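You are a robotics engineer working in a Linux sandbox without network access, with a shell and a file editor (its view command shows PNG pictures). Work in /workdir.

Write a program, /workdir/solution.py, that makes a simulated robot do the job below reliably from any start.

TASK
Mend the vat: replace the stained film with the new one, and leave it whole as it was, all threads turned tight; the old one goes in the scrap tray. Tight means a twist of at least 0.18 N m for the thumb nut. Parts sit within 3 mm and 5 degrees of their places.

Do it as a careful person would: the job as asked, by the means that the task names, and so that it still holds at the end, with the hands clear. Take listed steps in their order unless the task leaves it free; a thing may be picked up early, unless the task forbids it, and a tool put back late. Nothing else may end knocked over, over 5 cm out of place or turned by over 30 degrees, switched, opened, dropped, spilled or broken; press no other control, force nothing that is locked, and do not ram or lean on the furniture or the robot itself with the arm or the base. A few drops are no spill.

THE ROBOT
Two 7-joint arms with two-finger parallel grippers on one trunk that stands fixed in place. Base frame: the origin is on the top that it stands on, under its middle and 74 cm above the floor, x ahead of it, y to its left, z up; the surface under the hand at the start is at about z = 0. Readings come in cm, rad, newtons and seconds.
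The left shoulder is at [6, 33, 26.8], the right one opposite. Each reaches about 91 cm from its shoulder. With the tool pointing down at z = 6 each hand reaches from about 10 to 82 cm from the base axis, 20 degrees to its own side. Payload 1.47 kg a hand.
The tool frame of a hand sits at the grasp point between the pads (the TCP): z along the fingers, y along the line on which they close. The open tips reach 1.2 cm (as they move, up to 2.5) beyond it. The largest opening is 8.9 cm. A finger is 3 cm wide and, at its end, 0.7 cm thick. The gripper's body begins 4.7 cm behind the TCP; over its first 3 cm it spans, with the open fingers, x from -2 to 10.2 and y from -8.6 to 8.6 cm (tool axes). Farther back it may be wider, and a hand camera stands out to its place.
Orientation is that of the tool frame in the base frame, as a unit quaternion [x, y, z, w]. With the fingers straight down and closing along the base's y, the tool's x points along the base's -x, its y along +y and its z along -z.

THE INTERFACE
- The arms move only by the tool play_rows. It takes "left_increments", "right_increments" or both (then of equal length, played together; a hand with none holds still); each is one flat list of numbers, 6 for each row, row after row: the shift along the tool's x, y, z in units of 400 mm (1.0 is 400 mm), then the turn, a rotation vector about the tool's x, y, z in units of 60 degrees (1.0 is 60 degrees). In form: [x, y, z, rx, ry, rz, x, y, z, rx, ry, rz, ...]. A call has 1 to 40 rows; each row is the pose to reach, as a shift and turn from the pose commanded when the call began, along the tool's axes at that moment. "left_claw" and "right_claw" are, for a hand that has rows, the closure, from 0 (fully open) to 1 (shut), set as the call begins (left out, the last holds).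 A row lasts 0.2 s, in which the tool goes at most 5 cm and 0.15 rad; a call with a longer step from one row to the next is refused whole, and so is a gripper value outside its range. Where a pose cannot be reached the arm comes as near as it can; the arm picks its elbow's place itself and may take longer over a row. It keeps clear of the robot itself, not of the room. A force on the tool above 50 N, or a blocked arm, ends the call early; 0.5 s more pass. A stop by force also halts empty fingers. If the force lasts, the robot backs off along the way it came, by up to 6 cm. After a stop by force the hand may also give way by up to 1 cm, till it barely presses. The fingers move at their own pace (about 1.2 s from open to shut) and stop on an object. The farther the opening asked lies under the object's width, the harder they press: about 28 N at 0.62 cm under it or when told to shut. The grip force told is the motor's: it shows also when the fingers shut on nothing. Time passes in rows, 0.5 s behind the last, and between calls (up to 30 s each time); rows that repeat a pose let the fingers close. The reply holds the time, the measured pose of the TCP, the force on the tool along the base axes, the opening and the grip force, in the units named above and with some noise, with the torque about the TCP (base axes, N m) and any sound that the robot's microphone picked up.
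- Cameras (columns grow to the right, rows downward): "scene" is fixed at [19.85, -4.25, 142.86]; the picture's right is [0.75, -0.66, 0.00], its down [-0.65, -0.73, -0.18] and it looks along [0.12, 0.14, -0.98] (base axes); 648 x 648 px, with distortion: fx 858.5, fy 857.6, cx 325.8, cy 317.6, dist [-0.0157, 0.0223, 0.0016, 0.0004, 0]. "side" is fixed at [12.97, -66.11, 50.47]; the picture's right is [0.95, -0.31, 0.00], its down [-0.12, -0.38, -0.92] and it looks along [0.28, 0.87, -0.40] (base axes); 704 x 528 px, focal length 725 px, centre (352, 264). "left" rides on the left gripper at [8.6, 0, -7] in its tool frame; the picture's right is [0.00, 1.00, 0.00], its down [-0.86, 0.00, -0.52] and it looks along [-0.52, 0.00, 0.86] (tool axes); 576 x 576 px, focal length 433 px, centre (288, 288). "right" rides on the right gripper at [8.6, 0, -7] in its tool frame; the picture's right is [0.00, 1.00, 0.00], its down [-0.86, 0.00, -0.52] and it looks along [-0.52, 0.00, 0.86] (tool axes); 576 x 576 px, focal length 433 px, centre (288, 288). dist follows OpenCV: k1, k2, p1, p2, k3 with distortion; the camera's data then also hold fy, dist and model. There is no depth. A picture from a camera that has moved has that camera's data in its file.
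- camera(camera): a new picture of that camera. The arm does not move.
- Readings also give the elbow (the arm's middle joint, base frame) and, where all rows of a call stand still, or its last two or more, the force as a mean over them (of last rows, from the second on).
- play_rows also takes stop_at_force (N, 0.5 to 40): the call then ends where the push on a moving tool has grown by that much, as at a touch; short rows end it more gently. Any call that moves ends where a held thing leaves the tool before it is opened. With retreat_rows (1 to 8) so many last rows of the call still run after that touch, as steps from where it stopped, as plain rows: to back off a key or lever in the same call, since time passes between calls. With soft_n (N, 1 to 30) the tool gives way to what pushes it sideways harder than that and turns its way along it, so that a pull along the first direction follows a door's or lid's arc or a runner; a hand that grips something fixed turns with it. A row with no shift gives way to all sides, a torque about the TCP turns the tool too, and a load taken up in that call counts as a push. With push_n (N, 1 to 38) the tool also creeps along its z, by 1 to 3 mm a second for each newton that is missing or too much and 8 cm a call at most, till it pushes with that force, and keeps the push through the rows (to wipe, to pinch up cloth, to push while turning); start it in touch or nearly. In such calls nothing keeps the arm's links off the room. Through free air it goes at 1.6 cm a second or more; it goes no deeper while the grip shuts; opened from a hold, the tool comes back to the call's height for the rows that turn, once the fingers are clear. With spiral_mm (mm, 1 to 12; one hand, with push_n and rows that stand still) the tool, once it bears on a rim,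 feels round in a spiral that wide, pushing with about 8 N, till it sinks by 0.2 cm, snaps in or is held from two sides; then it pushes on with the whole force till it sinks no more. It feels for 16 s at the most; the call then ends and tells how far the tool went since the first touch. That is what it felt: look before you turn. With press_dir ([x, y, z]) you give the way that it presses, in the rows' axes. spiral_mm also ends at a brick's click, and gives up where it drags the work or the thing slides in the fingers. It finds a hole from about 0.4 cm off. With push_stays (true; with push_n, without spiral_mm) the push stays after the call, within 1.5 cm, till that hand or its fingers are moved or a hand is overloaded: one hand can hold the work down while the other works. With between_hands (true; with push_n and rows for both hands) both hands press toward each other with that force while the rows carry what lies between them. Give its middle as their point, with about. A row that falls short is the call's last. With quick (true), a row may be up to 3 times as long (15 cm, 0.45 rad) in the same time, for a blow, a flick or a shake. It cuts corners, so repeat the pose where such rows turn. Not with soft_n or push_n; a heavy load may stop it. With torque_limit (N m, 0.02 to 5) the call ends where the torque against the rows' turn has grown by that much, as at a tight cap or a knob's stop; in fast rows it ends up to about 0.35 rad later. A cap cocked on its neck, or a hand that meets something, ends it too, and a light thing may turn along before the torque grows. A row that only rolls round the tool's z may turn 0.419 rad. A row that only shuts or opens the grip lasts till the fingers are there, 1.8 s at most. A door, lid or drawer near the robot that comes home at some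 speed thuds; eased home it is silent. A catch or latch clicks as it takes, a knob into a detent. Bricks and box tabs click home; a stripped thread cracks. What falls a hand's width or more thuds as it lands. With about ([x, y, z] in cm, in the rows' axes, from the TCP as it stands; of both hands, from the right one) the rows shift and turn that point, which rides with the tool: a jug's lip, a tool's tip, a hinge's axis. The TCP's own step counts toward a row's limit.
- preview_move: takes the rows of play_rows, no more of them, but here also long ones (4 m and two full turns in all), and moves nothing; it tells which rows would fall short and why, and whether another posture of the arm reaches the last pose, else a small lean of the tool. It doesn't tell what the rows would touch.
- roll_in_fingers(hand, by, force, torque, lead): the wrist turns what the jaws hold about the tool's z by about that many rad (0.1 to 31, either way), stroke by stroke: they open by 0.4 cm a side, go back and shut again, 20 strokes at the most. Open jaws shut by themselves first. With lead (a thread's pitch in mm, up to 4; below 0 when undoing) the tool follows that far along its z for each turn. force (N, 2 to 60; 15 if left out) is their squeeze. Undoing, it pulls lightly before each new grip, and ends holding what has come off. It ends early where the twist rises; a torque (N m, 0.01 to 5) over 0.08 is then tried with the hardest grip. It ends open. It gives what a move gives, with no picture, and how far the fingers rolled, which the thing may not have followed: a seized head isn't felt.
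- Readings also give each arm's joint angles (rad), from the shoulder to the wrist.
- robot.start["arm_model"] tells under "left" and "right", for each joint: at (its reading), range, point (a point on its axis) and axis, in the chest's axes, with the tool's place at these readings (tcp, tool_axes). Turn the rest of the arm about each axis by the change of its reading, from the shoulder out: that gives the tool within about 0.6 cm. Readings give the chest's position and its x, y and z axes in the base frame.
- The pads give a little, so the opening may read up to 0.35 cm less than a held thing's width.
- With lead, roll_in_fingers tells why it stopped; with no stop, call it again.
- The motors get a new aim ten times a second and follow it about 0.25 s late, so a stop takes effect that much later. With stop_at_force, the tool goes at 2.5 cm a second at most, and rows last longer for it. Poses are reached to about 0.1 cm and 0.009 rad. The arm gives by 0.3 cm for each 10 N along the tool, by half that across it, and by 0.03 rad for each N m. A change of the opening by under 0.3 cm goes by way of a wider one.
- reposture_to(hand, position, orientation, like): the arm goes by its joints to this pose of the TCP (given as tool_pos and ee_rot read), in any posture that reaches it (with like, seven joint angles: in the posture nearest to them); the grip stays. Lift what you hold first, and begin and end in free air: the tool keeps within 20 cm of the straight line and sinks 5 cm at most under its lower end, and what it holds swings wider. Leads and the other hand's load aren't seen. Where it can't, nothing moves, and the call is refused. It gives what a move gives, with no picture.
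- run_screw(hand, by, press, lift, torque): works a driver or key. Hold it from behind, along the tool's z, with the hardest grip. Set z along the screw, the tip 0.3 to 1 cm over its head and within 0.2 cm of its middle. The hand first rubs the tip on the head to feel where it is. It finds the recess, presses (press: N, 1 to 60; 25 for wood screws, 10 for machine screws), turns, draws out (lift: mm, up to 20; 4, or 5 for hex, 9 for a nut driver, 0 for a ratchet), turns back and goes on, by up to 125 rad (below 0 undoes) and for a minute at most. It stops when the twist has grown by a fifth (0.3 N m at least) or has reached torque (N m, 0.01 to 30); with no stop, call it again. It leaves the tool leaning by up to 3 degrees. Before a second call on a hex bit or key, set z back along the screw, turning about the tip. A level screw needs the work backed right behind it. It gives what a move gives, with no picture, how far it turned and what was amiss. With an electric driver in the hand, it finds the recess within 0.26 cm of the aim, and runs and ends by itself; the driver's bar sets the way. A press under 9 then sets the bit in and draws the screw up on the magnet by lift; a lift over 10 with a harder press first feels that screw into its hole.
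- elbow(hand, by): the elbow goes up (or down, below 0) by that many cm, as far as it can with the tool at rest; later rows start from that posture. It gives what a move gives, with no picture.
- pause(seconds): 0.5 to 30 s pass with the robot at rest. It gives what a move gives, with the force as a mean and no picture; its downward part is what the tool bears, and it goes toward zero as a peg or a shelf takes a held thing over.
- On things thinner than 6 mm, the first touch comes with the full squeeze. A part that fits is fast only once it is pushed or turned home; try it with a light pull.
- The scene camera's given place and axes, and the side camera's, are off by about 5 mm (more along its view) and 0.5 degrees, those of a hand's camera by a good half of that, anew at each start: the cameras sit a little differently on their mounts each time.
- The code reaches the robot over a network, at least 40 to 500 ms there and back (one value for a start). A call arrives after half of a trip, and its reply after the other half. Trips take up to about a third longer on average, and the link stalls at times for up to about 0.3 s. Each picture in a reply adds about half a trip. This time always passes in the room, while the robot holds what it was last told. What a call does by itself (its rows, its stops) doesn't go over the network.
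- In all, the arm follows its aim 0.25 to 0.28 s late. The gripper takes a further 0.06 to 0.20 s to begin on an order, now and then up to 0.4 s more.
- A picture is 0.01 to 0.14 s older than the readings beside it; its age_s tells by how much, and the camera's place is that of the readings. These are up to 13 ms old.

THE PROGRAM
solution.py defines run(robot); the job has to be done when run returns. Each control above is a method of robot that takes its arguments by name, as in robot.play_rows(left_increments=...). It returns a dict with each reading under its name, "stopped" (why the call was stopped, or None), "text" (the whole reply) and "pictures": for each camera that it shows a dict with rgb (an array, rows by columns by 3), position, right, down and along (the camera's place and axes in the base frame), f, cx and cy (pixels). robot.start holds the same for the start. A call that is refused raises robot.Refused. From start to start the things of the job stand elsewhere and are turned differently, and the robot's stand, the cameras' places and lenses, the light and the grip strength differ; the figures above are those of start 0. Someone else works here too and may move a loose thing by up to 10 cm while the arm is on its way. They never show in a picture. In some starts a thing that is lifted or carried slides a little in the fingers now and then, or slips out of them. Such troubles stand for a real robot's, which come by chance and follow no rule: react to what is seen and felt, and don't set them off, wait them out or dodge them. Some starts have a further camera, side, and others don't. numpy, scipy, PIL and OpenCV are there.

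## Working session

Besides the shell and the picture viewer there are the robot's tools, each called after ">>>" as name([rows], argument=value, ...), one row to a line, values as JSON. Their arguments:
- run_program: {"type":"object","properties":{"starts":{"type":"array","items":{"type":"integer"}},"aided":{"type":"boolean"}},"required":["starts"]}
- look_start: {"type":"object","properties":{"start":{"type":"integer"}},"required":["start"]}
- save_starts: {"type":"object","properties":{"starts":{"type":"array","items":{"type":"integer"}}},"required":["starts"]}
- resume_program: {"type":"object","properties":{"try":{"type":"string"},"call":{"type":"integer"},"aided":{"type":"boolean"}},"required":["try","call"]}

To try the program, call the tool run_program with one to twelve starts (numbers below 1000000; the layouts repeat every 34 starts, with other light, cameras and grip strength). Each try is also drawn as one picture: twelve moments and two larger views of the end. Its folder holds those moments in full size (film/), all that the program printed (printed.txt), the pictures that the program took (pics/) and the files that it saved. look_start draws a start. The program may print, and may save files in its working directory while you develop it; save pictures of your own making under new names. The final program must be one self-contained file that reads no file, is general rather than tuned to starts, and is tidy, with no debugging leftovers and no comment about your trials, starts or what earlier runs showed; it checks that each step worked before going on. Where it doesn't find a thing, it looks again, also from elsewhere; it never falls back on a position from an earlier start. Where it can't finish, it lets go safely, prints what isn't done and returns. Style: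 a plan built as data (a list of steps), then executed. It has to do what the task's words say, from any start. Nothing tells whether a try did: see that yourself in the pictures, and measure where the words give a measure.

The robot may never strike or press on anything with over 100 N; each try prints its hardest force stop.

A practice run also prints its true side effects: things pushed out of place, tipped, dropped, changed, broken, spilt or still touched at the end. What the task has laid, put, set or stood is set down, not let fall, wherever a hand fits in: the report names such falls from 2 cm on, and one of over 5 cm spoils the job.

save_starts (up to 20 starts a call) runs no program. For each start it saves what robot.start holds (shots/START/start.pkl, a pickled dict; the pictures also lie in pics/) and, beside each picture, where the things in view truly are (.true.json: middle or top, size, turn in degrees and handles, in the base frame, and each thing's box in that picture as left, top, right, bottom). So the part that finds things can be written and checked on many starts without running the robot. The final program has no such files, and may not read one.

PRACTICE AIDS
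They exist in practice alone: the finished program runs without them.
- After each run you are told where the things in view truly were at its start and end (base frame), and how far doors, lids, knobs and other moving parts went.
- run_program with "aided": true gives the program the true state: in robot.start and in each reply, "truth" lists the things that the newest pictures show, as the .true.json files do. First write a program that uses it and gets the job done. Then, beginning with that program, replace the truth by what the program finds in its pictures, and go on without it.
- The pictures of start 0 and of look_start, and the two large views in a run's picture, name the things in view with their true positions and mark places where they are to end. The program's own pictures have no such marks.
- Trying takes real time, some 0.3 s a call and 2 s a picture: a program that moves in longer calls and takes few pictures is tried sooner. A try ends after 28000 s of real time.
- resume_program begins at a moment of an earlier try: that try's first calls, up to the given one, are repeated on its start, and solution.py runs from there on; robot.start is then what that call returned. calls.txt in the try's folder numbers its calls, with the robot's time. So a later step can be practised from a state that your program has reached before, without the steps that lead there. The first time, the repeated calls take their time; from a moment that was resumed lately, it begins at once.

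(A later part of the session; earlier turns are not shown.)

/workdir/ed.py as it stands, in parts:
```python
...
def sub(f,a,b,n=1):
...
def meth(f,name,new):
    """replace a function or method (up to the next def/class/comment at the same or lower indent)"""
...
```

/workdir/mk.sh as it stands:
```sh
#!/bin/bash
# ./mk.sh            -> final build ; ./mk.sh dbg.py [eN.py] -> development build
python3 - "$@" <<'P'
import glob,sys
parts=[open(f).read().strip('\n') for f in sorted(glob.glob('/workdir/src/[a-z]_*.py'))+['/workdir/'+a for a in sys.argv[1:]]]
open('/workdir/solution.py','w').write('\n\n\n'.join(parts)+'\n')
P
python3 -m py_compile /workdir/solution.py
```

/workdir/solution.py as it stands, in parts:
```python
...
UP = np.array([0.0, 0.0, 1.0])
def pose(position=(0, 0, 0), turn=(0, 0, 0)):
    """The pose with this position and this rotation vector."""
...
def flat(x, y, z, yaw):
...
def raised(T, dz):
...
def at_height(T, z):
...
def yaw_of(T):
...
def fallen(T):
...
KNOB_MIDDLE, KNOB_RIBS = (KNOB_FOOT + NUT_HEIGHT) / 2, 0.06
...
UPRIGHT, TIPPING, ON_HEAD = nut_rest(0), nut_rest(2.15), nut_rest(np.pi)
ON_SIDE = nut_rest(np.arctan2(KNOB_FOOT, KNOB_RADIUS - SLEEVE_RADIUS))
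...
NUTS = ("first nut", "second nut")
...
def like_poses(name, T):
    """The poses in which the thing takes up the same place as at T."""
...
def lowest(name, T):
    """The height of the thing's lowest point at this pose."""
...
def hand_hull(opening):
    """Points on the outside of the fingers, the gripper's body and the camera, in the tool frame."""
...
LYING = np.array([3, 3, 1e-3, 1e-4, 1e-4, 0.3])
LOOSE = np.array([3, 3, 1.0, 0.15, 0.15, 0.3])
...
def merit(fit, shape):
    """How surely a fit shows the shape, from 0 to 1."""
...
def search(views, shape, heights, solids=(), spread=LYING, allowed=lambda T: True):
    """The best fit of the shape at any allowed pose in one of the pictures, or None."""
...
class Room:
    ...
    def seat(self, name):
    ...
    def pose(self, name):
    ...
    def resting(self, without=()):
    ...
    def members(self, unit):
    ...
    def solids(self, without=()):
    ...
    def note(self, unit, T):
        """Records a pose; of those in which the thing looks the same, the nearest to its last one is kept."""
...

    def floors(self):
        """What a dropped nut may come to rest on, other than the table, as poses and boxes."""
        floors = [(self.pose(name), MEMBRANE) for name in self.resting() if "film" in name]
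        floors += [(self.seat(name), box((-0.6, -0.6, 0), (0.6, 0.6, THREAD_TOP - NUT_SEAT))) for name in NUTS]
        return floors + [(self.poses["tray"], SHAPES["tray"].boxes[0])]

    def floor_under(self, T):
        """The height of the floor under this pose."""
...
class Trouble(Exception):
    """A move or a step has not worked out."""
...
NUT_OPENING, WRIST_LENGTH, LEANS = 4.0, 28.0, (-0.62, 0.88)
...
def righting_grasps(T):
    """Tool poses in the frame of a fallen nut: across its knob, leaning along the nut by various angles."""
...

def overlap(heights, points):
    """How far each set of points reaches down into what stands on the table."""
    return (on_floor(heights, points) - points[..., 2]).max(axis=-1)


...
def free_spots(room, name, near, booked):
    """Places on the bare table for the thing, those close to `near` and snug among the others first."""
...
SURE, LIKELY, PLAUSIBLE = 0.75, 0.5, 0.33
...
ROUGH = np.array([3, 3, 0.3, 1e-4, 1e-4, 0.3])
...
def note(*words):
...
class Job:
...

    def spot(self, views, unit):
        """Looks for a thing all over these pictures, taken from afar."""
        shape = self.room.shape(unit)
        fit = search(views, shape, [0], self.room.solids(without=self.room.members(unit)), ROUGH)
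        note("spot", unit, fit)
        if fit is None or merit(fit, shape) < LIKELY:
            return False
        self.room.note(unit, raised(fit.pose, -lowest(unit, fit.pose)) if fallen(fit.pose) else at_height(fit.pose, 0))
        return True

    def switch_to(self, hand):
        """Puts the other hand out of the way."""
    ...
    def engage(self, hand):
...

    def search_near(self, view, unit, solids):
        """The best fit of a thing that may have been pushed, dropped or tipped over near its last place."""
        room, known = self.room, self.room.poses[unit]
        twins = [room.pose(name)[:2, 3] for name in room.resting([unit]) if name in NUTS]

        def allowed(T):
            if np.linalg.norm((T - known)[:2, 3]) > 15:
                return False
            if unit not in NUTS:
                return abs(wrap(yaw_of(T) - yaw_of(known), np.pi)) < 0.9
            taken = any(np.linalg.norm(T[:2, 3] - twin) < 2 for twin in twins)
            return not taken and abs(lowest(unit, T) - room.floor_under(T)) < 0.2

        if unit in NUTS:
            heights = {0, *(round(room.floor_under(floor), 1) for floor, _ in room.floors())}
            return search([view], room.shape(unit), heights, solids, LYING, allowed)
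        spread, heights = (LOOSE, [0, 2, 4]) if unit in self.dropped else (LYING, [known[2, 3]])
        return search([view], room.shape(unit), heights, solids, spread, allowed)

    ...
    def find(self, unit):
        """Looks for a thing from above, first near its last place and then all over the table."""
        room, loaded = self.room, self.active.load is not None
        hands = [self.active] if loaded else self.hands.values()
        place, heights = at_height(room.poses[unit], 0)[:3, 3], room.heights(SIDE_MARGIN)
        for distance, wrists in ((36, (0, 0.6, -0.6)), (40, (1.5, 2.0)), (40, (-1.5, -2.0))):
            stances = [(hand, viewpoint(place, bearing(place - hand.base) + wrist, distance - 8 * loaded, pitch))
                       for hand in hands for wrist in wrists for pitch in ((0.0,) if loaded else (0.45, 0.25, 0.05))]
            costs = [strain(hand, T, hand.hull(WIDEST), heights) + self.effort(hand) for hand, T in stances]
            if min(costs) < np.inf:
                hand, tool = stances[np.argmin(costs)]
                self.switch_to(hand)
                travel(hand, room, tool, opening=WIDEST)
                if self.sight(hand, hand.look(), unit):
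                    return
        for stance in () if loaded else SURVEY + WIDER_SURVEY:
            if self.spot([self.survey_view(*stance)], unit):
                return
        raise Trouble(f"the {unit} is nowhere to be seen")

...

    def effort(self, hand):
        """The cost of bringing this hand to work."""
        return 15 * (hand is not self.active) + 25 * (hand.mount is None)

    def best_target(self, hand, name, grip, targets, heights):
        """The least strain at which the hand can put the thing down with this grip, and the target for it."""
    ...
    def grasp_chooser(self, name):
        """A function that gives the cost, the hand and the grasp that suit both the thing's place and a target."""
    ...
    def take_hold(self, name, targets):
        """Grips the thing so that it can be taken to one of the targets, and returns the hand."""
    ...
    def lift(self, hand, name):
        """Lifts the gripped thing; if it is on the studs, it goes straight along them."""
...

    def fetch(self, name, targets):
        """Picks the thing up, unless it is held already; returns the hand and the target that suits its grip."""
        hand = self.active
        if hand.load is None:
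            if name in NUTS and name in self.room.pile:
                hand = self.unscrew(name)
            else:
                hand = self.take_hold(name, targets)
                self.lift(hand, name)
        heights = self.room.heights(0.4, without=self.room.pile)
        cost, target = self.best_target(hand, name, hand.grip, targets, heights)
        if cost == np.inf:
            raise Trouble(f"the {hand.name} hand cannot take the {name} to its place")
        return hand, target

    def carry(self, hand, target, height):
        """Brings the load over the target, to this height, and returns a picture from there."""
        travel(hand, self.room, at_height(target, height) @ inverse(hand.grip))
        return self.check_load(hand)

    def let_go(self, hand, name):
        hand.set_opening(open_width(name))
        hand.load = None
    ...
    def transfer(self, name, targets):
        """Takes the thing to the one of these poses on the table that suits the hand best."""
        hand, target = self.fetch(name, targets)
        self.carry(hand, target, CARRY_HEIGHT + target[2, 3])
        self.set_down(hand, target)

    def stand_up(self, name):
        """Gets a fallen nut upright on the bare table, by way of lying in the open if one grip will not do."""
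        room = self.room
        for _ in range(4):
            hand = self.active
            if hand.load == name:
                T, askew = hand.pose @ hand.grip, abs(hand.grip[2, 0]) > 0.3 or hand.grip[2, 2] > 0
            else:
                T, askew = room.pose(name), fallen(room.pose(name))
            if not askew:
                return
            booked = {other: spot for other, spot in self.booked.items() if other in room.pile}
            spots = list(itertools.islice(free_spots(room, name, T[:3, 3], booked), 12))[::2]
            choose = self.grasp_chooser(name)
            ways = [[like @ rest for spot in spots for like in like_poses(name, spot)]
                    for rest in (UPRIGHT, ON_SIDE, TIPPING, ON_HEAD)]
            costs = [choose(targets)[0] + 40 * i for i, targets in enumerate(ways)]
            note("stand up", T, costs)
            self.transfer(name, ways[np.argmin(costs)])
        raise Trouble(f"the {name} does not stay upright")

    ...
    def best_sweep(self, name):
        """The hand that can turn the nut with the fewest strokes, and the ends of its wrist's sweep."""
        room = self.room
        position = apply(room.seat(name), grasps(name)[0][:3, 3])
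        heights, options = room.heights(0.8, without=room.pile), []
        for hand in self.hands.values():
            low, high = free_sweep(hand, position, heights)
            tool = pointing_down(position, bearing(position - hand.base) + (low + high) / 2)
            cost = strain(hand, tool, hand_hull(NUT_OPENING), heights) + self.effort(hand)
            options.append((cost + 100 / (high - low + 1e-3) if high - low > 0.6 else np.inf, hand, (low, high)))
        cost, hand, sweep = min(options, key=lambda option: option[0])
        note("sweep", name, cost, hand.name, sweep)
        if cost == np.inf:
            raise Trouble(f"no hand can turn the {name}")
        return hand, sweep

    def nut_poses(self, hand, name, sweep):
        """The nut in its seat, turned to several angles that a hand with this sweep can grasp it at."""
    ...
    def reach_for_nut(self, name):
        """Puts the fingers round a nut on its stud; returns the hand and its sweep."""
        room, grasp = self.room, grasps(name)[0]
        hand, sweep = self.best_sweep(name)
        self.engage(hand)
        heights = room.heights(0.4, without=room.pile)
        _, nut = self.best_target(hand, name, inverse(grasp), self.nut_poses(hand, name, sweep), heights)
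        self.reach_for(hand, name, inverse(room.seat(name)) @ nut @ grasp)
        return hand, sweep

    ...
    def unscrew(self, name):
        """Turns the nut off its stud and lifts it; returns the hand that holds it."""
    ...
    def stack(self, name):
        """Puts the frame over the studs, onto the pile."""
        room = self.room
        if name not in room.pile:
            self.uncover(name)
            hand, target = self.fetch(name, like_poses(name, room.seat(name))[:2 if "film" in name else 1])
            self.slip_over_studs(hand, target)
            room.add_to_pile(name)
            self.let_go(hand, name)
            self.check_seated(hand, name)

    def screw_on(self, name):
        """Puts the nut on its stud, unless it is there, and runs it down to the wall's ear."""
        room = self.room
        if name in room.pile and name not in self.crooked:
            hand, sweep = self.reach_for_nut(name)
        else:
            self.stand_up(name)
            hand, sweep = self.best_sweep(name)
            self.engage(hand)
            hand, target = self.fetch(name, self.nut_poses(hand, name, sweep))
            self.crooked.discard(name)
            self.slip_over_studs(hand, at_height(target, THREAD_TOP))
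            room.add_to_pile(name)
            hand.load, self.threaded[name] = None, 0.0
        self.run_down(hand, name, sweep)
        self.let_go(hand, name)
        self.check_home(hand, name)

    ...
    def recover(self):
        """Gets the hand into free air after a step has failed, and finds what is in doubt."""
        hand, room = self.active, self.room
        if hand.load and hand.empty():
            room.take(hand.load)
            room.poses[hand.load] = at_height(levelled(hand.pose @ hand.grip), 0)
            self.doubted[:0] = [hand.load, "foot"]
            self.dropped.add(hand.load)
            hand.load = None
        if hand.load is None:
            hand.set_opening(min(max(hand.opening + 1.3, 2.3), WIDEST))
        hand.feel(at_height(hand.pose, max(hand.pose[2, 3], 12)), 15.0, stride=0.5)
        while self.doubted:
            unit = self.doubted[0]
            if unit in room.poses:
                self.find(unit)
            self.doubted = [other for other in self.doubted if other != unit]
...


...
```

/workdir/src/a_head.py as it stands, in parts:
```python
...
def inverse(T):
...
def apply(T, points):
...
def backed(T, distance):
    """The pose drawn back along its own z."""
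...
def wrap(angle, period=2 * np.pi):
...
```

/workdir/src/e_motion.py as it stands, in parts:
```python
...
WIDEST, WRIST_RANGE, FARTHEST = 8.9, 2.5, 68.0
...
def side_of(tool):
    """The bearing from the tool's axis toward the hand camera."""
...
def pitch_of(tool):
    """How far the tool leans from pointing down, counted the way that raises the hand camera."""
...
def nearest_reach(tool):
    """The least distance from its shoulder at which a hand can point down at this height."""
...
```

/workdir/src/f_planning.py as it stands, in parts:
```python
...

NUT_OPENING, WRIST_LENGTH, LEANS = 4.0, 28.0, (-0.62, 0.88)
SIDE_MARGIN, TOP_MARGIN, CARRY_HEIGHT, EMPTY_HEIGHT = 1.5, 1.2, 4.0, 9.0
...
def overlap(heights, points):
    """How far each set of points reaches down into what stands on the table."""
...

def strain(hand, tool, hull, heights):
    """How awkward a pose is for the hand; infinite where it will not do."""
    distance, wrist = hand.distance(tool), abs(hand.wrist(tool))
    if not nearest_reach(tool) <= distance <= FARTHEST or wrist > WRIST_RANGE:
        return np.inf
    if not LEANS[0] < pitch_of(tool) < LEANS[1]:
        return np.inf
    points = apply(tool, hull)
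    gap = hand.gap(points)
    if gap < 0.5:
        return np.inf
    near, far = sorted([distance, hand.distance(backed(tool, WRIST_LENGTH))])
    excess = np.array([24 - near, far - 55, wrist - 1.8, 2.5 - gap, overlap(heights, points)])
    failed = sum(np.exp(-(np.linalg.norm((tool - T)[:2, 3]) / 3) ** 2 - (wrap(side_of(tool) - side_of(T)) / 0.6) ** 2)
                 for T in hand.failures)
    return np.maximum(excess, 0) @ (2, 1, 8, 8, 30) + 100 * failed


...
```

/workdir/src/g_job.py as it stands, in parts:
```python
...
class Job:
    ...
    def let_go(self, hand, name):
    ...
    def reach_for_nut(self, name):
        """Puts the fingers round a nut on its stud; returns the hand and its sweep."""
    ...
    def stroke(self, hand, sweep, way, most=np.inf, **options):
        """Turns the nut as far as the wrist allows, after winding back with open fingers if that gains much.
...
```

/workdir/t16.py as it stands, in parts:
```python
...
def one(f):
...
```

```bash
cd /workdir && sed -n 215,275p runs/024_start9/log.txt | sed -E 's/ F \[[^]]*\] T \[[^]]*\]//' | cut -c1-200; sed -n 243,268p runs/024_start2/log.txt | sed -E 's/ F \[[^]]*\] T \[[^]]*\]//' | cut -c1-200 | tail -8
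```

```text
stand up <40.43 -17.14 0.78 y115.9 t75.4> [22.439, 50.22, 94.125, inf]
     359.4 r play17 claw=0.55 p [36.73, -9.67, 11.04] psi 115.45 tilt 29.7 op 4.02/0 J [0.5, 0.4, -0.8]  
  [pic 34 right] foot 22.8 0.0 0.0 y-77; new 32.0 -22.7 0.0 y24; seal 22.8 0.0 1.8 y-77; wall 22.8 0.0 2.7 y-77; nut 17.0 15.1 0.0 y-62; nut 39.7 -15.7 -1.1 y13 t77; stained 22.8 0.0 0.9 y-77; tray 34
sight second nut <40.39 -17.14 0.78 y115.2 t75.4> m0.93 n107 c0.96
  search <37.81 -12.21 -0.00 y0.0 t0.0> m0.38 n146 c0.65
     361.1 r play2  p [37.46, -11.2, 8.23] psi 115.45 tilt 29.7 op 4.02/0 J [0.5, 0.3, -0.7]  
     364.1 r play12 force=4.0 p [38.79, -13.67, 3.53] psi 115.45 tilt 29.7 op 4.02/0 J [0.5, 0.3, -0.6]  
     365.1 r play2  p [38.83, -13.68, 3.34] psi 115.10 tilt 30.1 op 4.02/0 J [0.5, 0.3, -0.6]  
     366.0 r play2  p [38.82, -13.68, 3.32] psi 115.09 tilt 29.6 op 4.02/0 J [0.5, 0.3, -0.6]  
     367.0 r play2  p [38.8, -13.71, 3.29] psi 114.97 tilt 29.7 op 4.12/2 J [0.5, 0.3, -0.6]  
     368.4 r play1 claw=0.82 p [38.82, -13.72, 3.38] psi 115.36 tilt 30.0 op 2.63/25 J [0.5, 0.3, -0.6]  
     370.0 r play5 force=9.0 p [38.7, -13.96, 4.96] psi 115.31 tilt 29.8 op 2.63/25 J [0.5, 0.3, -0.7]  
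  [pic 35 right] foot 22.8 0.0 0.0 y-77; new 32.5 -22.6 0.0 y23; seal 22.8 0.0 1.8 y-77; wall 22.8 0.0 2.7 y-77; nut 17.0 15.1 0.0 y-62; nut 39.7 -16.0 0.5 y11 t75; stained 22.8 0.0 0.9 y-77; tray 34.
held second nut <40.27 -17.23 2.51 y115.0 t76.9> m0.83 n98 c0.95 (0.14 0.02 0.00 | 0.04 -1.43 -0.00)
     375.6 r play22  p [43.52, -13.9, 8.08] psi 0.27 tilt 46.8 op 2.63/25 J [1.2, -0.3, -0.0]  
  [pic 36 right] foot 22.8 0.0 0.0 y-77; new 32.5 -22.6 0.0 y23; seal 22.8 0.0 1.8 y-77; wall 22.8 0.0 2.7 y-77; nut 17.0 15.1 0.0 y-62; nut 45.1 -13.9 3.6 y-138 t2; stained 22.8 0.0 0.9 y-77; tray 34
held second nut <45.06 -13.89 3.97 y0.2 t0.8> m0.89 n97 c0.98 (-0.02 -0.04 0.00 | -0.06 -0.55 0.00)
     377.8 r play7 force=4.0 p [43.47, -14.05, 4.82] psi -0.37 tilt 47.6 op 2.63/25 J [1.1, -0.2, 0.2]  
     379.6 r play13 force=2.0 p [43.39, -14.0, 4.43] psi -0.37 tilt 47.6 op 2.63/25 J [1.1, -0.2, 0.2] STOP stopped in row 6 (right hand): the force on the tool changed by as much as was asked; the co
     380.8 r play1 claw=0.55 p [43.39, -14.0, 4.42] psi -0.33 tilt 47.6 op 3.98/0 J [1.1, -0.2, 0.2]  
     382.2 r play4  p [36.72, -13.95, 10.46] psi -0.10 tilt 47.6 op 3.98/0 J [1.4, -0.1, -0.1]  
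  [pic 37 right] foot 22.8 0.0 0.0 y-77; new 32.5 -22.6 0.0 y23; seal 22.8 0.0 1.8 y-77; wall 22.8 0.0 2.7 y-77; nut 17.0 15.1 0.0 y-62; nut 45.1 -14.0 0.0 y-138; stained 22.8 0.0 0.9 y-77; tray 34.6 
sight second nut <45.11 -13.98 0.00 y0.0 t0.0> m0.87 n113 c0.91
  search <45.07 -13.98 0.10 y0.0 t0.0> m0.90 n113 c0.91
STEP drop
     387.1 r play15 claw=0.55 p [17.25, 15.03, 13.76] psi 67.57 tilt 0.1 op 3.98/0 J [1.0, 0.7, -2.7]  
  [pic 38 right] foot 22.8 0.0 0.0 y-77; new 32.5 -22.6 0.0 y23; seal 22.8 0.0 1.8 y-77; wall 22.8 0.0 2.7 y-77; nut 17.0 15.1 0.0 y-62; nut 45.1 -14.0 0.0 y-138; stained 22.8 0.0 0.9 y-77; tray 34.6 
sight first nut <17.02 15.18 0.00 y90.0 t0.0> m0.89 n117 c0.86
  search <17.04 15.22 0.10 y-0.0 t0.0> m0.89 n117 c0.86
preview right hand would fall short: row 2, 3 (row 2: the arm would meet the other arm; short by 2.0 cm and 0.0 rad; another posture of the arm reaches the last pose)
TROUBLE the first nut is out of the right hand's reach
     388.6 r play1 claw=0.41 p [17.25, 15.04, 13.75] psi 67.57 tilt 0.1 op 5.35/0 J [1.0, 0.7, -2.7]  
     389.4 r play1 force=15.0 p [17.25, 15.04, 13.75] psi 67.57 tilt 0.1 op 5.35/0 J [1.0, 0.7, -2.7]  
preview right hand would fall short: row 10, 11, 12, 13, 14, 15, 16, 17 (row 10: joint 6, 7 at its end (1 is at the shoulder); short by 2.6 cm and 0.105 rad; another posture of the arm reaches the las
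preview right hand would fall short: row 7, 8, 9, 10, 11, 12, 13, 14, 15, 16, 17 (row 7: joint 6, 7 at its end (1 is at the shoulder); short by 0.8 cm and 0.035 rad; another posture of the arm reaches
preview right hand would fall short: row 5, 6, 7, 8, 9, 10, 11, 12, 13, 14, 15, 16, 17 (row 5: joint 6, 7 at its end (1 is at the shoulder); short by 0.7 cm and 0.035 rad; another posture of the arm r
TROUBLE there is no clear way for the right hand
     391.1 r play1 claw=0.25 p [17.25, 15.04, 13.75] psi 67.57 tilt 0.1 op 6.59/0 J [1.0, 0.7, -2.7]  
     391.9 r play1 force=15.0 p [17.25, 15.04, 13.75] psi 67.57 tilt 0.1 op 6.59/0 J [1.0, 0.7, -2.7]  
     396.1 r play16 claw=0.55 p [16.84, 15.29, 13.66] psi -22.73 tilt 0.2 op 4.00/0 J [1.1, 0.5, -1.1]  
  [pic 39 right] foot 22.8 0.0 0.0 y-77; new 32.5 -22.6 0.0 y23; seal 22.8 0.0 1.8 y-77; wall 22.8 0.0 2.7 y-77; nut 17.0 15.1 0.0 y-62; nut 45.1 -14.0 0.0 y-138; stained 22.8 0.0 0.9 y-77; tray 34.6 
sight first nut <17.01 15.14 0.00 y90.0 t0.0> m0.87 n117 c0.88
  search <17.01 15.15 0.00 y0.0 t0.0> m0.88 n117 c0.88
preview right hand would fall short: row 2, 3 (row 2: the arm would meet the other arm; short by 2.8 cm and 0.0 rad; another posture of the arm reaches the last pose)
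TROUBLE the first nut is out of the right hand's reach
     397.6 r play1 claw=0.4 p [16.83, 15.28, 13.66] psi -22.73 tilt 0.2 op 5.30/0 J [1.1, 0.5, -1.1]  
     398.4 r play1 force=15.0 p [16.83, 15.28, 13.67] psi -22.73 tilt 0.2 op 5.30/0 J [1.1, 0.5, -1.1]  
     400.8 r play9 claw=0.55 p [17.01, 15.14, 13.81] psi 22.73 tilt 0.2 op 3.97/0 J [1.0, 0.7, -1.8]  
  [pic 40 right] foot 22.8 0.0 0.0 y-77; new 32.5 -22.6 0.0 y23; seal 22.8 0.0 1.8 y-77; wall 22.8 0.0 2.7 y-77; nut 17.0 15.1 0.0 y-62; nut 45.1 -14.0 0.0 y-138; stained 22.8 0.0 0.9 y-77; tray 34.6 
sight first nut <17.02 15.18 0.00 y90.0 t0.0> m0.87 n117 c0.86
  search <17.06 15.20 0.10 y0.0 t0.0> m0.89 n117 c0.86
preview right hand would fall short: row 2, 3 (row 2: the arm would meet the other arm; short by 2.0 cm and 0.0 rad; another posture of the arm reaches the last pose)
TROUBLE the first nut is out of the right hand's reach
     402.5 r play1 claw=0.41 p [17.01, 15.14, 13.81] psi 22.73 tilt 0.2 op 5.19/0 J [1.0, 0.7, -1.8]  
     403.3 r play1 force=15.0 p [17.01, 15.14, 13.81] psi 22.73 tilt 0.2 op 5.19/0 J [1.0, 0.7, -1.8]  
     409.4 r play23  p [21.93, -52.01, 30.22] psi -57.39 tilt 0.3 op 5.19/0 J [-2.3, 2.2, -2.0]  
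     410.2 r play1  p [21.96, -51.98, 30.2] psi -57.23 tilt 0.1 op 5.19/0 J [-2.3, 2.2, -2.0]  
     415.0 l play19 claw=0.55 p [22.6, 0.03, 16.86] psi 57.00 tilt 17.1 op 4.05/0 J [-0.1, 1.2, 2.0]  
  [pic 41 left] foot 22.8 0.0 0.0 y-77; new 32.5 -22.6 0.0 y23; seal 22.8 0.0 1.8 y-77; wall 22.8 0.0 2.7 y-77; nut 17.0 15.1 0.0 y-62; nut 45.1 -14.0 0.0 y-138; stained 22.8 0.0 0.9 y-77; tray 34.6 2
calibrate <22.79 -0.13 0.28 y102.7 t0.0> m0.84 n1174 c0.88
     418.9 l play11 claw=0.55 p [28.31, -0.58, 18.38] psi -2.64 tilt 0.2 op 4.05/0 J [0.2, 0.7, 0.8]  
     432.0 r play1 claw=0.55 p [31.06, 1.97, 4.75] psi -0.44 tilt 30.9 op 3.98/0 J [1.6, -0.9, 0.2]  
     433.4 r play4  p [35.73, 1.99, 12.58] psi -0.44 tilt 30.9 op 3.98/0 J [1.5, -1.0, 0.3]  
  [pic 39 right] foot 21.9 -20.0 0.0 y-40; new 34.4 -38.8 0.0 y14; seal 21.9 -20.0 1.8 y-40; wall 21.9 -20.0 2.7 y-40; nut 43.1 -27.0 0.0 y-142; nut 30.0 1.9 0.0 y170; stained 21.9 -20.0 0.9 y-40; tra
sight second nut <29.94 1.91 0.00 y-180.0 t0.0> m0.94 n148 c0.91
  search <30.07 1.91 0.10 y-0.0 t0.0> m0.95 n148 c0.90
STEP drop
TROUBLE no hand can take the first nut to its place
     436.7 r play1 claw=0.41 p [35.71, 2.01, 12.55] psi -0.44 tilt 30.9 op 5.31/0 J [1.5, -1.0, 0.3]  
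```

```bash
cd /workdir && cat > /tmp/p.py <<'E'
from ed import *
sub('f', '''NUT_OPENING, WRIST_LENGTH, LEANS = 4.0, 28.0, (-0.62, 0.88)''', '''NUT_OPENING, WRIST_LENGTH, LEANS = 4.0, 37.0, (-0.62, 0.88)''')
meth('f', 'strain', '''
def strain(hand, tool, hull, heights):
    """How awkward a pose is for the hand; infinite where it will not do."""
    distance, wrist = hand.distance(tool), abs(hand.wrist(tool))
    if not nearest_reach(tool) <= distance <= FARTHEST or wrist > WRIST_RANGE:
        return np.inf
    near, far = sorted([distance, hand.distance(backed(tool, WRIST_LENGTH))])
    if not LEANS[0] < pitch_of(tool) < LEANS[1] or (near < 18 and tool[2, 3] < 10):
        return np.inf
    points = apply(tool, hull)
    gap = hand.gap(points)
    if gap < 0.5:
        return np.inf
    excess = np.array([24 - near, far - 56, wrist - 1.8, 2.5 - gap, overlap(heights, points)])
    return np.maximum(excess, 0) @ (2, 1, 8, 8, 30) + 100 * sum(likeness(tool, T) for T in hand.failures)
''')
sub('f', '''def strain(hand''', '''def likeness(A, B):
    """How alike two tool poses are, from 0 to 1, whatever their distance along the tool."""
    across = np.linalg.norm((inverse(A) @ B)[:2, 3])
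    return np.exp(-(across / 3) ** 2) * (0.25 + 0.75 * np.exp(-(wrap(side_of(A) - side_of(B)) / 0.6) ** 2))


def strain(hand''')
E
python3 /tmp/p.py; grep -n "WRIST_LENGTH" src/*.py
```

```text
src/f_planning.py:3:NUT_OPENING, WRIST_LENGTH, LEANS = 4.0, 37.0, (-0.62, 0.88)
src/f_planning.py:51:    near, far = sorted([distance, hand.distance(backed(tool, WRIST_LENGTH))])
```

```bash
cd /workdir && cat > /tmp/p.py <<'E'
from ed import *
sub('f', '''NUT_OPENING, WRIST_LENGTH, LEANS = 4.0, 37.0, (-0.62, 0.88)''', '''NUT_OPENING, WRIST_LENGTH, LEANS = 4.0, 28.0, (-0.62, 0.88)''')
meth('f', 'strain', '''
def strain(hand, tool, hull, heights):
    """How awkward a pose is for the hand; infinite where it will not do."""
    distance, wrist = hand.distance(tool), abs(hand.wrist(tool))
    if not nearest_reach(tool) <= distance <= FARTHEST or wrist > WRIST_RANGE:
        return np.inf
    folded = tool[2, 3] < 10 and hand.distance(backed(tool, WRIST_LENGTH + 9)) < 17.5
    if folded or not LEANS[0] < pitch_of(tool) < LEANS[1]:
        return np.inf
    points = apply(tool, hull)
    gap = hand.gap(points)
    if gap < 0.5:
        return np.inf
    near, far = sorted([distance, hand.distance(backed(tool, WRIST_LENGTH))])
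    excess = np.array([24 - near, far - 55, wrist - 1.8, 2.5 - gap, overlap(heights, points)])
    return np.maximum(excess, 0) @ (2, 1, 8, 8, 30) + 100 * sum(likeness(tool, T) for T in hand.failures)
''')
sub('f', '''def overlap(heights''', '''def rights_at_once(grasp):
    """Whether the hand can stand a nut upright with this grasp."""
    return LEANS[0] < pitch_of(grasp) < LEANS[1] and grasp[2, 2] < 0


def overlap(heights''')

meth('g', 'stand_up', '''
    def open_spots(self, name, near):
        """Places on the table for a fallen nut, well within reach of the hand that turns it."""
        booked = {other: spot for other, spot in self.booked.items() if other in self.room.pile}
        turner, _ = self.best_sweep(name)
        spots = (spot for spot in free_spots(self.room, name, near, booked)
                 if turner.distance(spot) < 60 and min(hand.distance(spot) for hand in self.hands.values()) > 25)
        return list(itertools.islice(spots, 16))[::2]

    def stand_up(self, name):
        """Gets a fallen nut upright on the bare table, by way of lying in the open if one grip will not do."""
        room = self.room
        steep = [grasp for grasp in righting_grasps(ON_SIDE) if rights_at_once(grasp)]
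        for _ in range(4):
            hand = self.active
            if hand.load == name:
                T, askew = hand.pose @ hand.grip, abs(hand.grip[2, 0]) > 0.3 or hand.grip[2, 2] > 0
            else:
                T, askew = room.pose(name), fallen(room.pose(name))
            if not askew:
                return
            places = [like for spot in self.open_spots(name, T[:3, 3]) for like in like_poses(name, spot)]
            hull, heights = hand_hull(NUT_OPENING), room.heights(0.4, without=[name])
            handy = [place for place in places if any(strain(hand, place @ ON_SIDE @ grasp, hull, heights) < 10
                                                      for hand in self.hands.values() for grasp in steep)]
            ways = [places] + [[place @ rest for place in handy] for rest in (ON_SIDE, TIPPING, ON_HEAD)]
            choose = self.grasp_chooser(name)
            costs = [choose(targets)[0] + 40 * i if targets else np.inf for i, targets in enumerate(ways)]
            note("stand up", T, costs, len(places), len(handy))
            if min(costs) == np.inf:
                raise Trouble(f"no hand can stand the {name} up")
            self.transfer(name, ways[np.argmin(costs)])
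        raise Trouble(f"the {name} does not stay upright")
''')
E
python3 /tmp/p.py; ./mk.sh; python3 -c "
from solution import *
print(np.round(UPRIGHT,2))
for g in righting_grasps(ON_SIDE): print(np.round(pitch_of(ON_SIDE@g),2), np.round(pitch_of(g),2), np.round(g[2,2],2), rights_at_once(g))
"
```

```text
[[1. 0. 0. 0.]
 [0. 1. 0. 0.]
 [0. 0. 1. 0.]
 [0. 0. 0. 1.]]
-0.52 0.8 -0.7 True
-0.26 1.06 -0.49 False
0.0 1.32 -0.25 False
0.26 1.58 0.0 False
0.52 1.84 0.26 False
0.79 2.11 0.51 False
-0.52 -1.84 0.26 False
-0.26 -1.58 0.0 False
-0.0 -1.32 -0.25 False
0.26 -1.06 -0.49 False
0.52 -0.8 -0.7 False
0.79 -0.53 -0.87 True
```

```bash
cd /workdir && cat > /tmp/p.py <<'E'
from ed import *
meth('g', 'spot', '''
    def spot(self, views, unit):
        """Looks for a thing all over these pictures, taken from afar."""
        room, shape = self.room, self.room.shape(unit)
        fit = search(views, shape, [0], room.solids(without=room.members(unit)), ROUGH, lambda T: not room.twin_at(unit, T))
        note("spot", unit, fit)
        if fit is None or merit(fit, shape) < LIKELY:
            return False
        room.note(unit, raised(fit.pose, -lowest(unit, fit.pose)) if fallen(fit.pose) else at_height(fit.pose, 0))
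        return True
''')
meth('g', 'search_near', '''
    def search_near(self, view, unit, solids):
        """The best fit of a thing that may have been pushed, dropped or tipped over near its last place."""
        room, known = self.room, self.room.poses[unit]

        def allowed(T):
            if np.linalg.norm((T - known)[:2, 3]) > (25 if unit in self.dropped else 15):
                return False
            if unit not in NUTS:
                return unit in self.dropped or abs(wrap(yaw_of(T) - yaw_of(known), np.pi)) < 0.9
            return not room.twin_at(unit, T) and abs(lowest(unit, T) - room.floor_under(T)) < 0.07

        if unit in NUTS:
            heights = {0, *(round(room.floor_under(floor), 1) for floor, _ in room.floors())}
            return search([view], room.shape(unit), heights, solids, LYING, allowed)
        spread, heights = (LOOSE, [0, 2, 4]) if unit in self.dropped else (LYING, [known[2, 3]])
        return search([view], room.shape(unit), heights, solids, spread, allowed)
''')
sub('d', '''    def floors(self):''', '''    def twin_at(self, name, T):
        """Whether a nut at this pose would have its knob where the other nut has."""
        knobs = [apply(self.pose(other), KNOB_MIDDLE * UP) for other in self.resting([name]) if other in NUTS]
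        return name in NUTS and any(np.linalg.norm((apply(T, KNOB_MIDDLE * UP) - knob)[:2]) < 2 for knob in knobs)

    def floors(self):''')
sub('g', '''            self.doubted[:0] = [hand.load, "foot"]''', '''            self.doubted[:0] = [hand.load, "foot", *NUTS]''')
sub('g', '''        for hand in self.hands.values():
            low, high = free_sweep''', '''        for hand in self.free_hands():
            low, high = free_sweep''')
sub('g', '''        room, loaded = self.room, self.active.load is not None
        hands = [self.active] if loaded else self.hands.values()
''', '''        room, hands, loaded = self.room, self.free_hands(), self.active.load is not None
''')
sub('g', '''    def effort(self, hand):''', '''    def usable_hands(self):
        """The hands that may go to work: only the one that holds something, if there is such a one."""
        return [self.active] if self.active.load else list(self.hands.values())

    def effort(self, hand):''')
sub('g', 'self.free_hands()', 'self.usable_hands()', 0)
sub('g', '''            hand, target = self.fetch(name, self.nut_poses(hand, name, sweep))
''', '''            holder, target = self.fetch(name, self.nut_poses(hand, name, sweep))
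            if holder is not hand:
                raise Trouble(f"the {name} is in the hand that turns it less well")
''')
meth('g', 'fetch', '''
    def fetch(self, name, targets):
        """Picks the thing up, unless it is held already; returns the hand and the target that suits its grip."""
        hand = self.active
        if hand.load is None:
            if name in NUTS and name in self.room.pile:
                hand = self.unscrew(name)
            else:
                hand = self.take_hold(name, targets)
                self.lift(hand, name)
        heights = self.room.heights(0.4, without=self.room.pile)
        cost, target = self.best_target(hand, name, hand.grip, targets, heights)
        if cost == np.inf:
            raise Trouble(f"the {hand.name} hand cannot take the {name} to its place")
        return hand, target

    def bring_within_reach(self, name, targets):
        """Lays a loose thing nearer to its targets if no one grip will take it there."""
        if name in self.room.poses and self.grasp_chooser(name)(targets)[0] == np.inf:
            spots = itertools.islice(free_spots(self.room, name, targets[0][:3, 3], {}), 12)
            self.transfer(name, [like for spot in spots for like in like_poses(name, spot)])
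''')
sub('g', '''            hand, target = self.fetch(name, like_poses(name, room.seat(name))[:2 if "film" in name else 1])
''', '''            targets = like_poses(name, room.seat(name))[:2 if "film" in name else 1]
            self.bring_within_reach(name, targets)
            hand, target = self.fetch(name, targets)
''')
sub('g', '''            hand, sweep = self.best_sweep(name)
            self.engage(hand)
            holder,''', '''            self.bring_within_reach(name, like_poses(name, room.seat(name)))
            hand, sweep = self.best_sweep(name)
            self.engage(hand)
            holder,''')
sub('g', '''        hand, target = self.fetch(name, targets)
        offset = inverse(room.poses["tray"]) @ target''', '''        self.bring_within_reach(name, targets)
        hand, target = self.fetch(name, targets)
        offset = inverse(room.poses["tray"]) @ target''')
E
python3 /tmp/p.py; ./mk.sh dbg.py e14.py; grep -n "lowest(" src/*.py; python3 -c "
from solution import *
for T in (UPRIGHT, ON_SIDE, ON_HEAD): print(lowest('first nut', T), [round(lowest('first nut', T@flat(0,0,0,a)),3) for a in (0.1,0.2,0.3)])"; python3 t16.py runs/024_start9 runs/024_start1 2>&1 | tail -15
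```

```text
src/b_shapes.py:179:def lowest(name, T):
src/g_job.py:73:        room.note(unit, raised(fit.pose, -lowest(unit, fit.pose)) if fallen(fit.pose) else at_height(fit.pose, 0))
src/g_job.py:140:            return not room.twin_at(unit, T) and abs(lowest(unit, T) - room.floor_under(T)) < 0.07
0.0 [np.float64(0.0), np.float64(0.0), np.float64(0.0)]
-1.1102230246251565e-16 [np.float64(0.003), np.float64(0.014), np.float64(0.03)]
0.0 [np.float64(0.0), np.float64(0.0), np.float64(0.0)]
   024_start9/46_left.pkl t0 d21 good 0.75 (m0.88 c0.86 n117 t0 e0.12) bad none
   024_start9/67_left.pkl t0 d37 good 0.75 (m0.90 c0.84 n121 t0 e0.20) bad none
   024_start9/62_left.pkl t0 d37 good 0.76 (m0.90 c0.84 n122 t0 e0.15) bad none
   024_start9/57_left.pkl t0 d37 good 0.76 (m0.90 c0.85 n122 t0 e0.18) bad none
fallen 20 good pct [0.   0.   0.63 0.77 0.81] bad [0.27 0.44 0.66 0.75]
   024_start9/24_right.pkl t76 d21 good none bad 0.25 (m0.40 c0.63 n145 t0 e4.21)
   024_start9/34_right.pkl t77 d21 good none bad 0.25 (m0.38 c0.65 n146 t0 e4.00)
   024_start9/22_right.pkl t76 d38 good 0.78 (m0.93 c0.84 n148 t75 e0.15) bad 0.75 (m0.86 c0.87 n117 t0 e2.05)
   024_start9/23_right.pkl t76 d35 good 0.76 (m0.90 c0.85 n153 t75 e0.11) bad 0.51 (m0.68 c0.76 n112 t0 e1.37)
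   024_start9/33_right.pkl t77 d35 good 0.70 (m0.87 c0.80 n152 t75 e0.11) bad 0.43 (m0.59 c0.74 n105 t0 e0.98)
   024_start1/22_right.pkl t76 d37 good 0.72 (m0.92 c0.78 n181 t75 e0.16) bad 0.34 (m0.53 c0.64 n167 t179 e1.21)
   024_start9/48_left.pkl t76 d34 good 0.72 (m0.90 c0.81 n158 t75 e0.21) bad 0.31 (m0.65 c0.48 n181 t179 e0.76)
   024_start1/23_right.pkl t76 d41 good 0.82 (m0.94 c0.87 n135 t75 e0.15) bad 0.38 (m0.55 c0.70 n127 t0 e5.99)
   024_start9/64_left.pkl t76 d34 good 0.74 (m0.90 c0.82 n156 t75 e0.20) bad 0.29 (m0.58 c0.50 n185 t179 e0.91)
   024_start9/32_right.pkl t77 d22 good 0.85 (m0.92 c0.92 n152 t75 e0.10) bad 0.38 (m0.59 c0.65 n111 t0 e1.34)
```

```bash
cd /workdir && cat > e15.py <<'E'
# whole job, then probe the loosening torque
def probe(job, name):
    h, sweep = job.reach_for_nut(name); tw = []
    job.stroke(h, sweep, -1, most=0.05)
    for i in range(10):
        job.stroke(h, sweep, -1, most=0.06); tw.append(h.twist)
    note('LOOSEN', name, tw)
    job.let_go(h, name)
PLAN = PLAN[:15] + [('probe', probe, (n,)) for n in NUTS[::-1]] + PLAN[15:]
E
./mk.sh dbg.py e15.py
```

```text
(no output)
```

>>> run_program(starts=[1,2,3,4,5,9], aided=true)

```text
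start 1: the program ran to its end; ended at 879 s after 519 calls; force stops 0; side effects: none; picture: runs/025_start1/film.png
truly, at the start (base frame, cm): vat foot middle [22.6, -10.2, 2.5], turned -124.0 degrees; new film middle [29.3, -40.0, 0.5], turned -4.0 degrees; seal frame middle [22.6, -10.2, 2.2], turned -124.0 degrees; vat wall middle [22.6, -10.2, 4.0], turned -124.0 degrees; thumb nut middle [27.7, -2.8, 5.3], turned -124.0 degrees; thumb nut middle [17.6, -17.6, 5.3], turned -124.0 degrees; stained film middle [22.6, -10.2, 1.4], turned -124.0 degrees; scrap tray top [34.6, 14.5, 0.4], turned 0.0 degrees; vat leaflet middle [53.1, -24.5, 13.3], turned -95.0 degrees; scrap tray middle [34.6, 14.5, 1.3], turned 0.0 degrees
truly, at the end (base frame, cm): vat foot middle [22.7, -10.0, 2.5], turned -124.0 degrees; new film middle [22.7, -10.1, 1.4], turned 56.0 degrees; seal frame middle [22.7, -10.1, 2.2], turned -124.0 degrees; vat wall middle [22.7, -10.0, 4.0], turned -124.0 degrees; thumb nut middle [27.8, -2.6, 5.3], turned -119.0 degrees; thumb nut middle [17.6, -17.4, 5.3], turned -174.0 degrees; stained film middle [34.5, 15.4, 0.9], turned -180.0 degrees; scrap tray top [34.6, 14.5, 0.4], turned 0.0 degrees; towing post middle [25.6, -55.5, 1.4], turned -86.0 degrees; life raft middle [33.1, -55.5, 1.1], turned -92.0 degrees; bollard middle [25.6, -62.5, 1.0], turned -102.0 degrees; smoke stack middle [33.1, -62.5, 2.0], turned -81.0 degrees; crane post middle [25.6, -69.5, 2.2], turned -101.0 degrees; radar scanner middle [39.4, -54.5, 0.8], turned -93.0 degrees; anchor windlass middle [33.1, -69.5, 1.2], turned -89.0 degrees; crane jib middle [39.7, -62.7, 1.2], turned -92.0 degrees
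put on the new film: the foot is not where it was
The vat is mended.

start 2: the program ran to its end; ended at 884 s after 561 calls; force stops 0; side effects: none; picture: runs/025_start2/film.png
truly, at the start (base frame, cm): vat foot middle [15.9, -15.1, 2.5], turned -41.0 degrees; new film middle [34.4, -38.8, 0.5], turned 14.0 degrees; seal frame middle [15.9, -15.1, 2.2], turned -41.0 degrees; vat wall middle [15.9, -15.1, 4.0], turned -41.0 degrees; thumb nut middle [9.1, -9.1, 5.3], turned -41.0 degrees; thumb nut middle [22.7, -21.0, 5.3], turned -41.0 degrees; stained film middle [15.9, -15.1, 1.4], turned -41.0 degrees; scrap tray top [34.6, 14.5, 0.4], turned 0.0 degrees; radar scanner middle [39.4, -54.5, 0.8], turned -93.0 degrees; life raft middle [33.1, -55.5, 1.1], turned -92.0 degrees; vat leaflet middle [62.1, -5.9, 13.3], turned -94.0 degrees; deckhouse middle [47.1, -63.0, 1.7], turned -91.0 degrees; smoke stack middle [33.1, -62.5, 2.0], turned -81.0 degrees; crane jib middle [39.7, -62.7, 1.2], turned -92.0 degrees; towing post middle [25.6, -55.5, 1.4], turned -86.0 degrees; scrap tray middle [34.6, 14.5, 1.3], turned 0.0 degrees
truly, at the end (base frame, cm): vat foot middle [15.8, -14.2, 2.5], turned -41.0 degrees; new film middle [15.8, -14.2, 1.4], turned -41.0 degrees; seal frame middle [15.8, -14.2, 2.2], turned -41.0 degrees; vat wall middle [15.8, -14.2, 4.0], turned -41.0 degrees; thumb nut middle [9.0, -8.3, 5.3], turned 8.0 degrees; thumb nut middle [22.6, -20.1, 5.3], turned 161.0 degrees; stained film middle [34.3, 15.5, 0.9], turned 180.0 degrees; scrap tray top [34.6, 14.5, 0.4], turned 0.0 degrees; vent cap middle [28.3, 52.0, 1.3], turned -90.0 degrees; towing post middle [25.6, -55.5, 1.4], turned -86.0 degrees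; life raft middle [33.1, -55.5, 1.1], turned -92.0 degrees; bollard middle [25.6, -62.5, 1.0], turned -102.0 degrees; charcoal cartridge middle [36.8, 58.0, 2.9], turned -90.0 degrees; radar scanner middle [39.4, -54.5, 0.8], turned -93.0 degrees; crane jib middle [39.7, -62.7, 1.2], turned -92.0 degrees; filter chassis middle [26.8, 73.0, 1.1], turned -90.0 degrees
The vat is mended.

start 3: the program ran to its end; ended at 1029 s after 562 calls; force stops 0; side effects: none; picture: runs/025_start3/film.png
truly, at the start (base frame, cm): vat foot middle [20.8, -14.5, 2.5], turned -110.0 degrees; new film middle [33.7, -43.0, 0.5], turned 11.0 degrees; seal frame middle [20.8, -14.5, 2.2], turned -110.0 degrees; vat wall middle [20.8, -14.5, 4.0], turned -110.0 degrees; thumb nut middle [23.8, -6.0, 5.3], turned -110.0 degrees; thumb nut middle [17.7, -22.9, 5.3], turned -110.0 degrees; stained film middle [20.8, -14.5, 1.4], turned -110.0 degrees; scrap tray top [34.6, 9.5, 0.4], turned 0.0 degrees; scrap tray middle [34.6, 9.5, 1.3], turned 0.0 degrees; vat leaflet middle [56.8, -21.7, 13.3], turned -92.0 degrees; radar scanner middle [39.4, -59.5, 0.8], turned -93.0 degrees; life raft middle [33.1, -60.5, 1.1], turned -92.0 degrees; towing post middle [25.6, -60.5, 1.4], turned -86.0 degrees; deckhouse middle [47.1, -68.0, 1.7], turned -91.0 degrees
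truly, at the end (base frame, cm): vat foot middle [20.7, -14.4, 2.5], turned -110.0 degrees; new film middle [20.7, -14.4, 1.4], turned 70.0 degrees; seal frame middle [20.8, -14.3, 2.2], turned -110.0 degrees; vat wall middle [20.8, -14.3, 4.0], turned -110.0 degrees; thumb nut middle [23.8, -5.9, 5.3], turned -177.0 degrees; thumb nut middle [17.7, -22.8, 5.3], turned -149.0 degrees; stained film middle [34.5, 8.6, 0.9], turned 180.0 degrees; scrap tray top [34.6, 9.5, 0.4], turned 0.0 degrees; towing post middle [25.6, -60.5, 1.4], turned -86.0 degrees; charcoal cartridge middle [36.8, 53.0, 2.9], turned -90.0 degrees; life raft middle [33.1, -60.5, 1.1], turned -92.0 degrees; smoke stack middle [33.1, -67.5, 2.0], turned -81.0 degrees; radar scanner middle [39.4, -59.5, 0.8], turned -93.0 degrees; crane jib middle [39.7, -67.7, 1.2], turned -92.0 degrees; deckhouse middle [47.1, -68.0, 1.7], turned -91.0 degrees; filter fan middle [19.8, 83.0, 1.0], turned -78.0 degrees
make room round the vat: the views of the vat do not agree
take off the seal: the seal has left the fingers
The vat is mended.

start 4: the program ran to its end; ended at 983 s after 594 calls; force stops 0; side effects: none; picture: runs/025_start4/film.png
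truly, at the start (base frame, cm): vat foot middle [21.2, -10.2, 2.5], turned -113.0 degrees; new film middle [29.8, -30.2, 0.5], turned 10.0 degrees; seal frame middle [21.2, -10.2, 2.2], turned -113.0 degrees; vat wall middle [21.2, -10.2, 4.0], turned -113.0 degrees; thumb nut middle [24.7, -1.9, 5.3], turned -113.0 degrees; thumb nut middle [17.6, -18.5, 5.3], turned -113.0 degrees; stained film middle [21.2, -10.2, 1.4], turned -113.0 degrees; scrap tray top [24.6, 14.5, 0.4], turned 0.0 degrees; vat leaflet middle [53.3, -17.2, 13.3], turned -88.0 degrees; scrap tray middle [24.6, 14.5, 1.3], turned 0.0 degrees; radar scanner middle [29.4, -54.5, 0.8], turned -93.0 degrees
truly, at the end (base frame, cm): vat foot middle [21.3, -9.9, 2.5], turned -113.0 degrees; new film middle [21.3, -9.9, 1.4], turned 67.0 degrees; seal frame middle [21.4, -9.9, 2.2], turned -113.0 degrees; vat wall middle [21.4, -9.9, 4.0], turned -113.0 degrees; thumb nut middle [24.9, -1.7, 5.3], turned 36.0 degrees; thumb nut middle [17.8, -18.2, 5.3], turned -51.0 degrees; stained film middle [24.3, 15.5, 0.9], turned -180.0 degrees; scrap tray top [24.6, 14.5, 0.4], turned 0.0 degrees; life raft middle [23.1, -55.5, 1.1], turned -92.0 degrees; towing post middle [15.6, -55.5, 1.4], turned -86.0 degrees; smoke stack middle [23.1, -62.5, 2.0], turned -81.0 degrees; radar scanner middle [29.4, -54.5, 0.8], turned -93.0 degrees; bollard middle [15.6, -62.5, 1.0], turned -102.0 degrees; crane jib middle [29.7, -62.7, 1.2], turned -92.0 degrees; crane post middle [15.6, -69.5, 2.2], turned -101.0 degrees; anchor windlass middle [23.1, -69.5, 1.2], turned -89.0 degrees
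screw on the second nut: the second nut sticks on the studs
screw on the second nut: the second nut sticks on the studs
screw on the second nut: the right hand did not arrive: stopped in row 10 (right hand): the held thing left the tool; the commanded pose is now the measured one
The vat is mended.

start 5: the program ran to its end; ended at 801 s after 471 calls; force stops 0; side effects: none; picture: runs/025_start5/film.png
truly, at the start (base frame, cm): vat foot middle [31.8, 1.9, 2.5], turned -110.0 degrees; new film middle [21.8, -18.9, 0.5], turned -14.0 degrees; seal frame middle [31.8, 1.9, 2.2], turned -110.0 degrees; vat wall middle [31.8, 1.9, 4.0], turned -110.0 degrees; thumb nut middle [34.9, 10.4, 5.3], turned -110.0 degrees; thumb nut middle [28.8, -6.6, 5.3], turned -110.0 degrees; stained film middle [31.8, 1.9, 1.4], turned -110.0 degrees; scrap tray top [34.6, 24.5, 0.4], turned 0.0 degrees; scrap tray middle [34.6, 24.5, 1.3], turned 0.0 degrees; vat leaflet middle [58.8, -8.6, 13.3], turned -86.0 degrees; vent cap middle [28.3, 62.0, 1.3], turned -90.0 degrees; charcoal cartridge middle [36.8, 68.0, 2.9], turned -90.0 degrees
truly, at the end (base frame, cm): vat foot middle [31.7, 1.9, 2.5], turned -109.0 degrees; new film middle [31.6, 1.9, 1.4], turned 71.0 degrees; seal frame middle [31.7, 2.0, 2.2], turned -109.0 degrees; vat wall middle [31.7, 1.9, 4.0], turned -109.0 degrees; thumb nut middle [34.6, 10.4, 5.3], turned -73.0 degrees; thumb nut middle [28.7, -6.6, 5.3], turned 166.0 degrees; stained film middle [34.2, 25.5, 0.9], turned 180.0 degrees; scrap tray top [34.6, 24.5, 0.4], turned 0.0 degrees; crane post middle [25.6, -59.5, 2.2], turned -101.0 degrees; bollard middle [25.6, -52.5, 1.0], turned -102.0 degrees; towing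 post middle [25.6, -45.5, 1.4], turned -86.0 degrees; smoke stack middle [33.1, -52.5, 2.0], turned -81.0 degrees; vent cap middle [28.3, 62.0, 1.3], turned -90.0 degrees; battery pack middle [18.8, 62.0, 1.1], turned -101.0 degrees; life raft middle [33.1, -45.5, 1.1], turned -92.0 degrees; crane jib middle [39.7, -52.7, 1.2], turned -92.0 degrees
The vat is mended.

start 9: the program ran to its end; ended at 804 s after 520 calls; force stops 0; side effects: none; picture: runs/025_start9/film.png
truly, at the start (base frame, cm): vat foot middle [18.9, -10.9, 2.5], turned -78.0 degrees; new film middle [31.8, -22.1, 0.5], turned 29.0 degrees; seal frame middle [18.9, -10.9, 2.2], turned -78.0 degrees; vat wall middle [18.9, -10.9, 4.0], turned -78.0 degrees; thumb nut middle [17.0, -2.1, 5.3], turned -78.0 degrees; thumb nut middle [20.8, -19.7, 5.3], turned -78.0 degrees; stained film middle [18.9, -10.9, 1.4], turned -78.0 degrees; scrap tray top [34.6, 24.5, 0.4], turned 0.0 degrees; vat leaflet middle [59.7, -8.7, 13.3], turned -88.0 degrees; scrap tray middle [34.6, 24.5, 1.3], turned 0.0 degrees
truly, at the end (base frame, cm): vat foot middle [18.9, -11.2, 2.5], turned -78.0 degrees; new film middle [18.9, -11.1, 1.4], turned 102.0 degrees; seal frame middle [18.9, -11.2, 2.2], turned -78.0 degrees; vat wall middle [18.9, -11.2, 4.0], turned -78.0 degrees; thumb nut middle [17.0, -2.3, 5.3], turned -136.0 degrees; thumb nut middle [20.7, -20.0, 5.3], turned -79.0 degrees; stained film middle [34.5, 23.5, 0.9], turned 0.0 degrees; scrap tray top [34.6, 24.5, 0.4], turned 0.0 degrees; crane post middle [25.6, -59.5, 2.2], turned -101.0 degrees; bollard middle [25.6, -52.5, 1.0], turned -102.0 degrees; towing post middle [25.6, -45.5, 1.4], turned -86.0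 degrees; smoke stack middle [33.1, -52.5, 2.0], turned -81.0 degrees; battery pack middle [18.8, 62.0, 1.1], turned -101.0 degrees; vent cap middle [28.3, 62.0, 1.3], turned -90.0 degrees; life raft middle [33.1, -45.5, 1.1], turned -92.0 degrees; crane jib middle [39.7, -52.7, 1.2], turned -92.0 degrees
The vat is mended.
```

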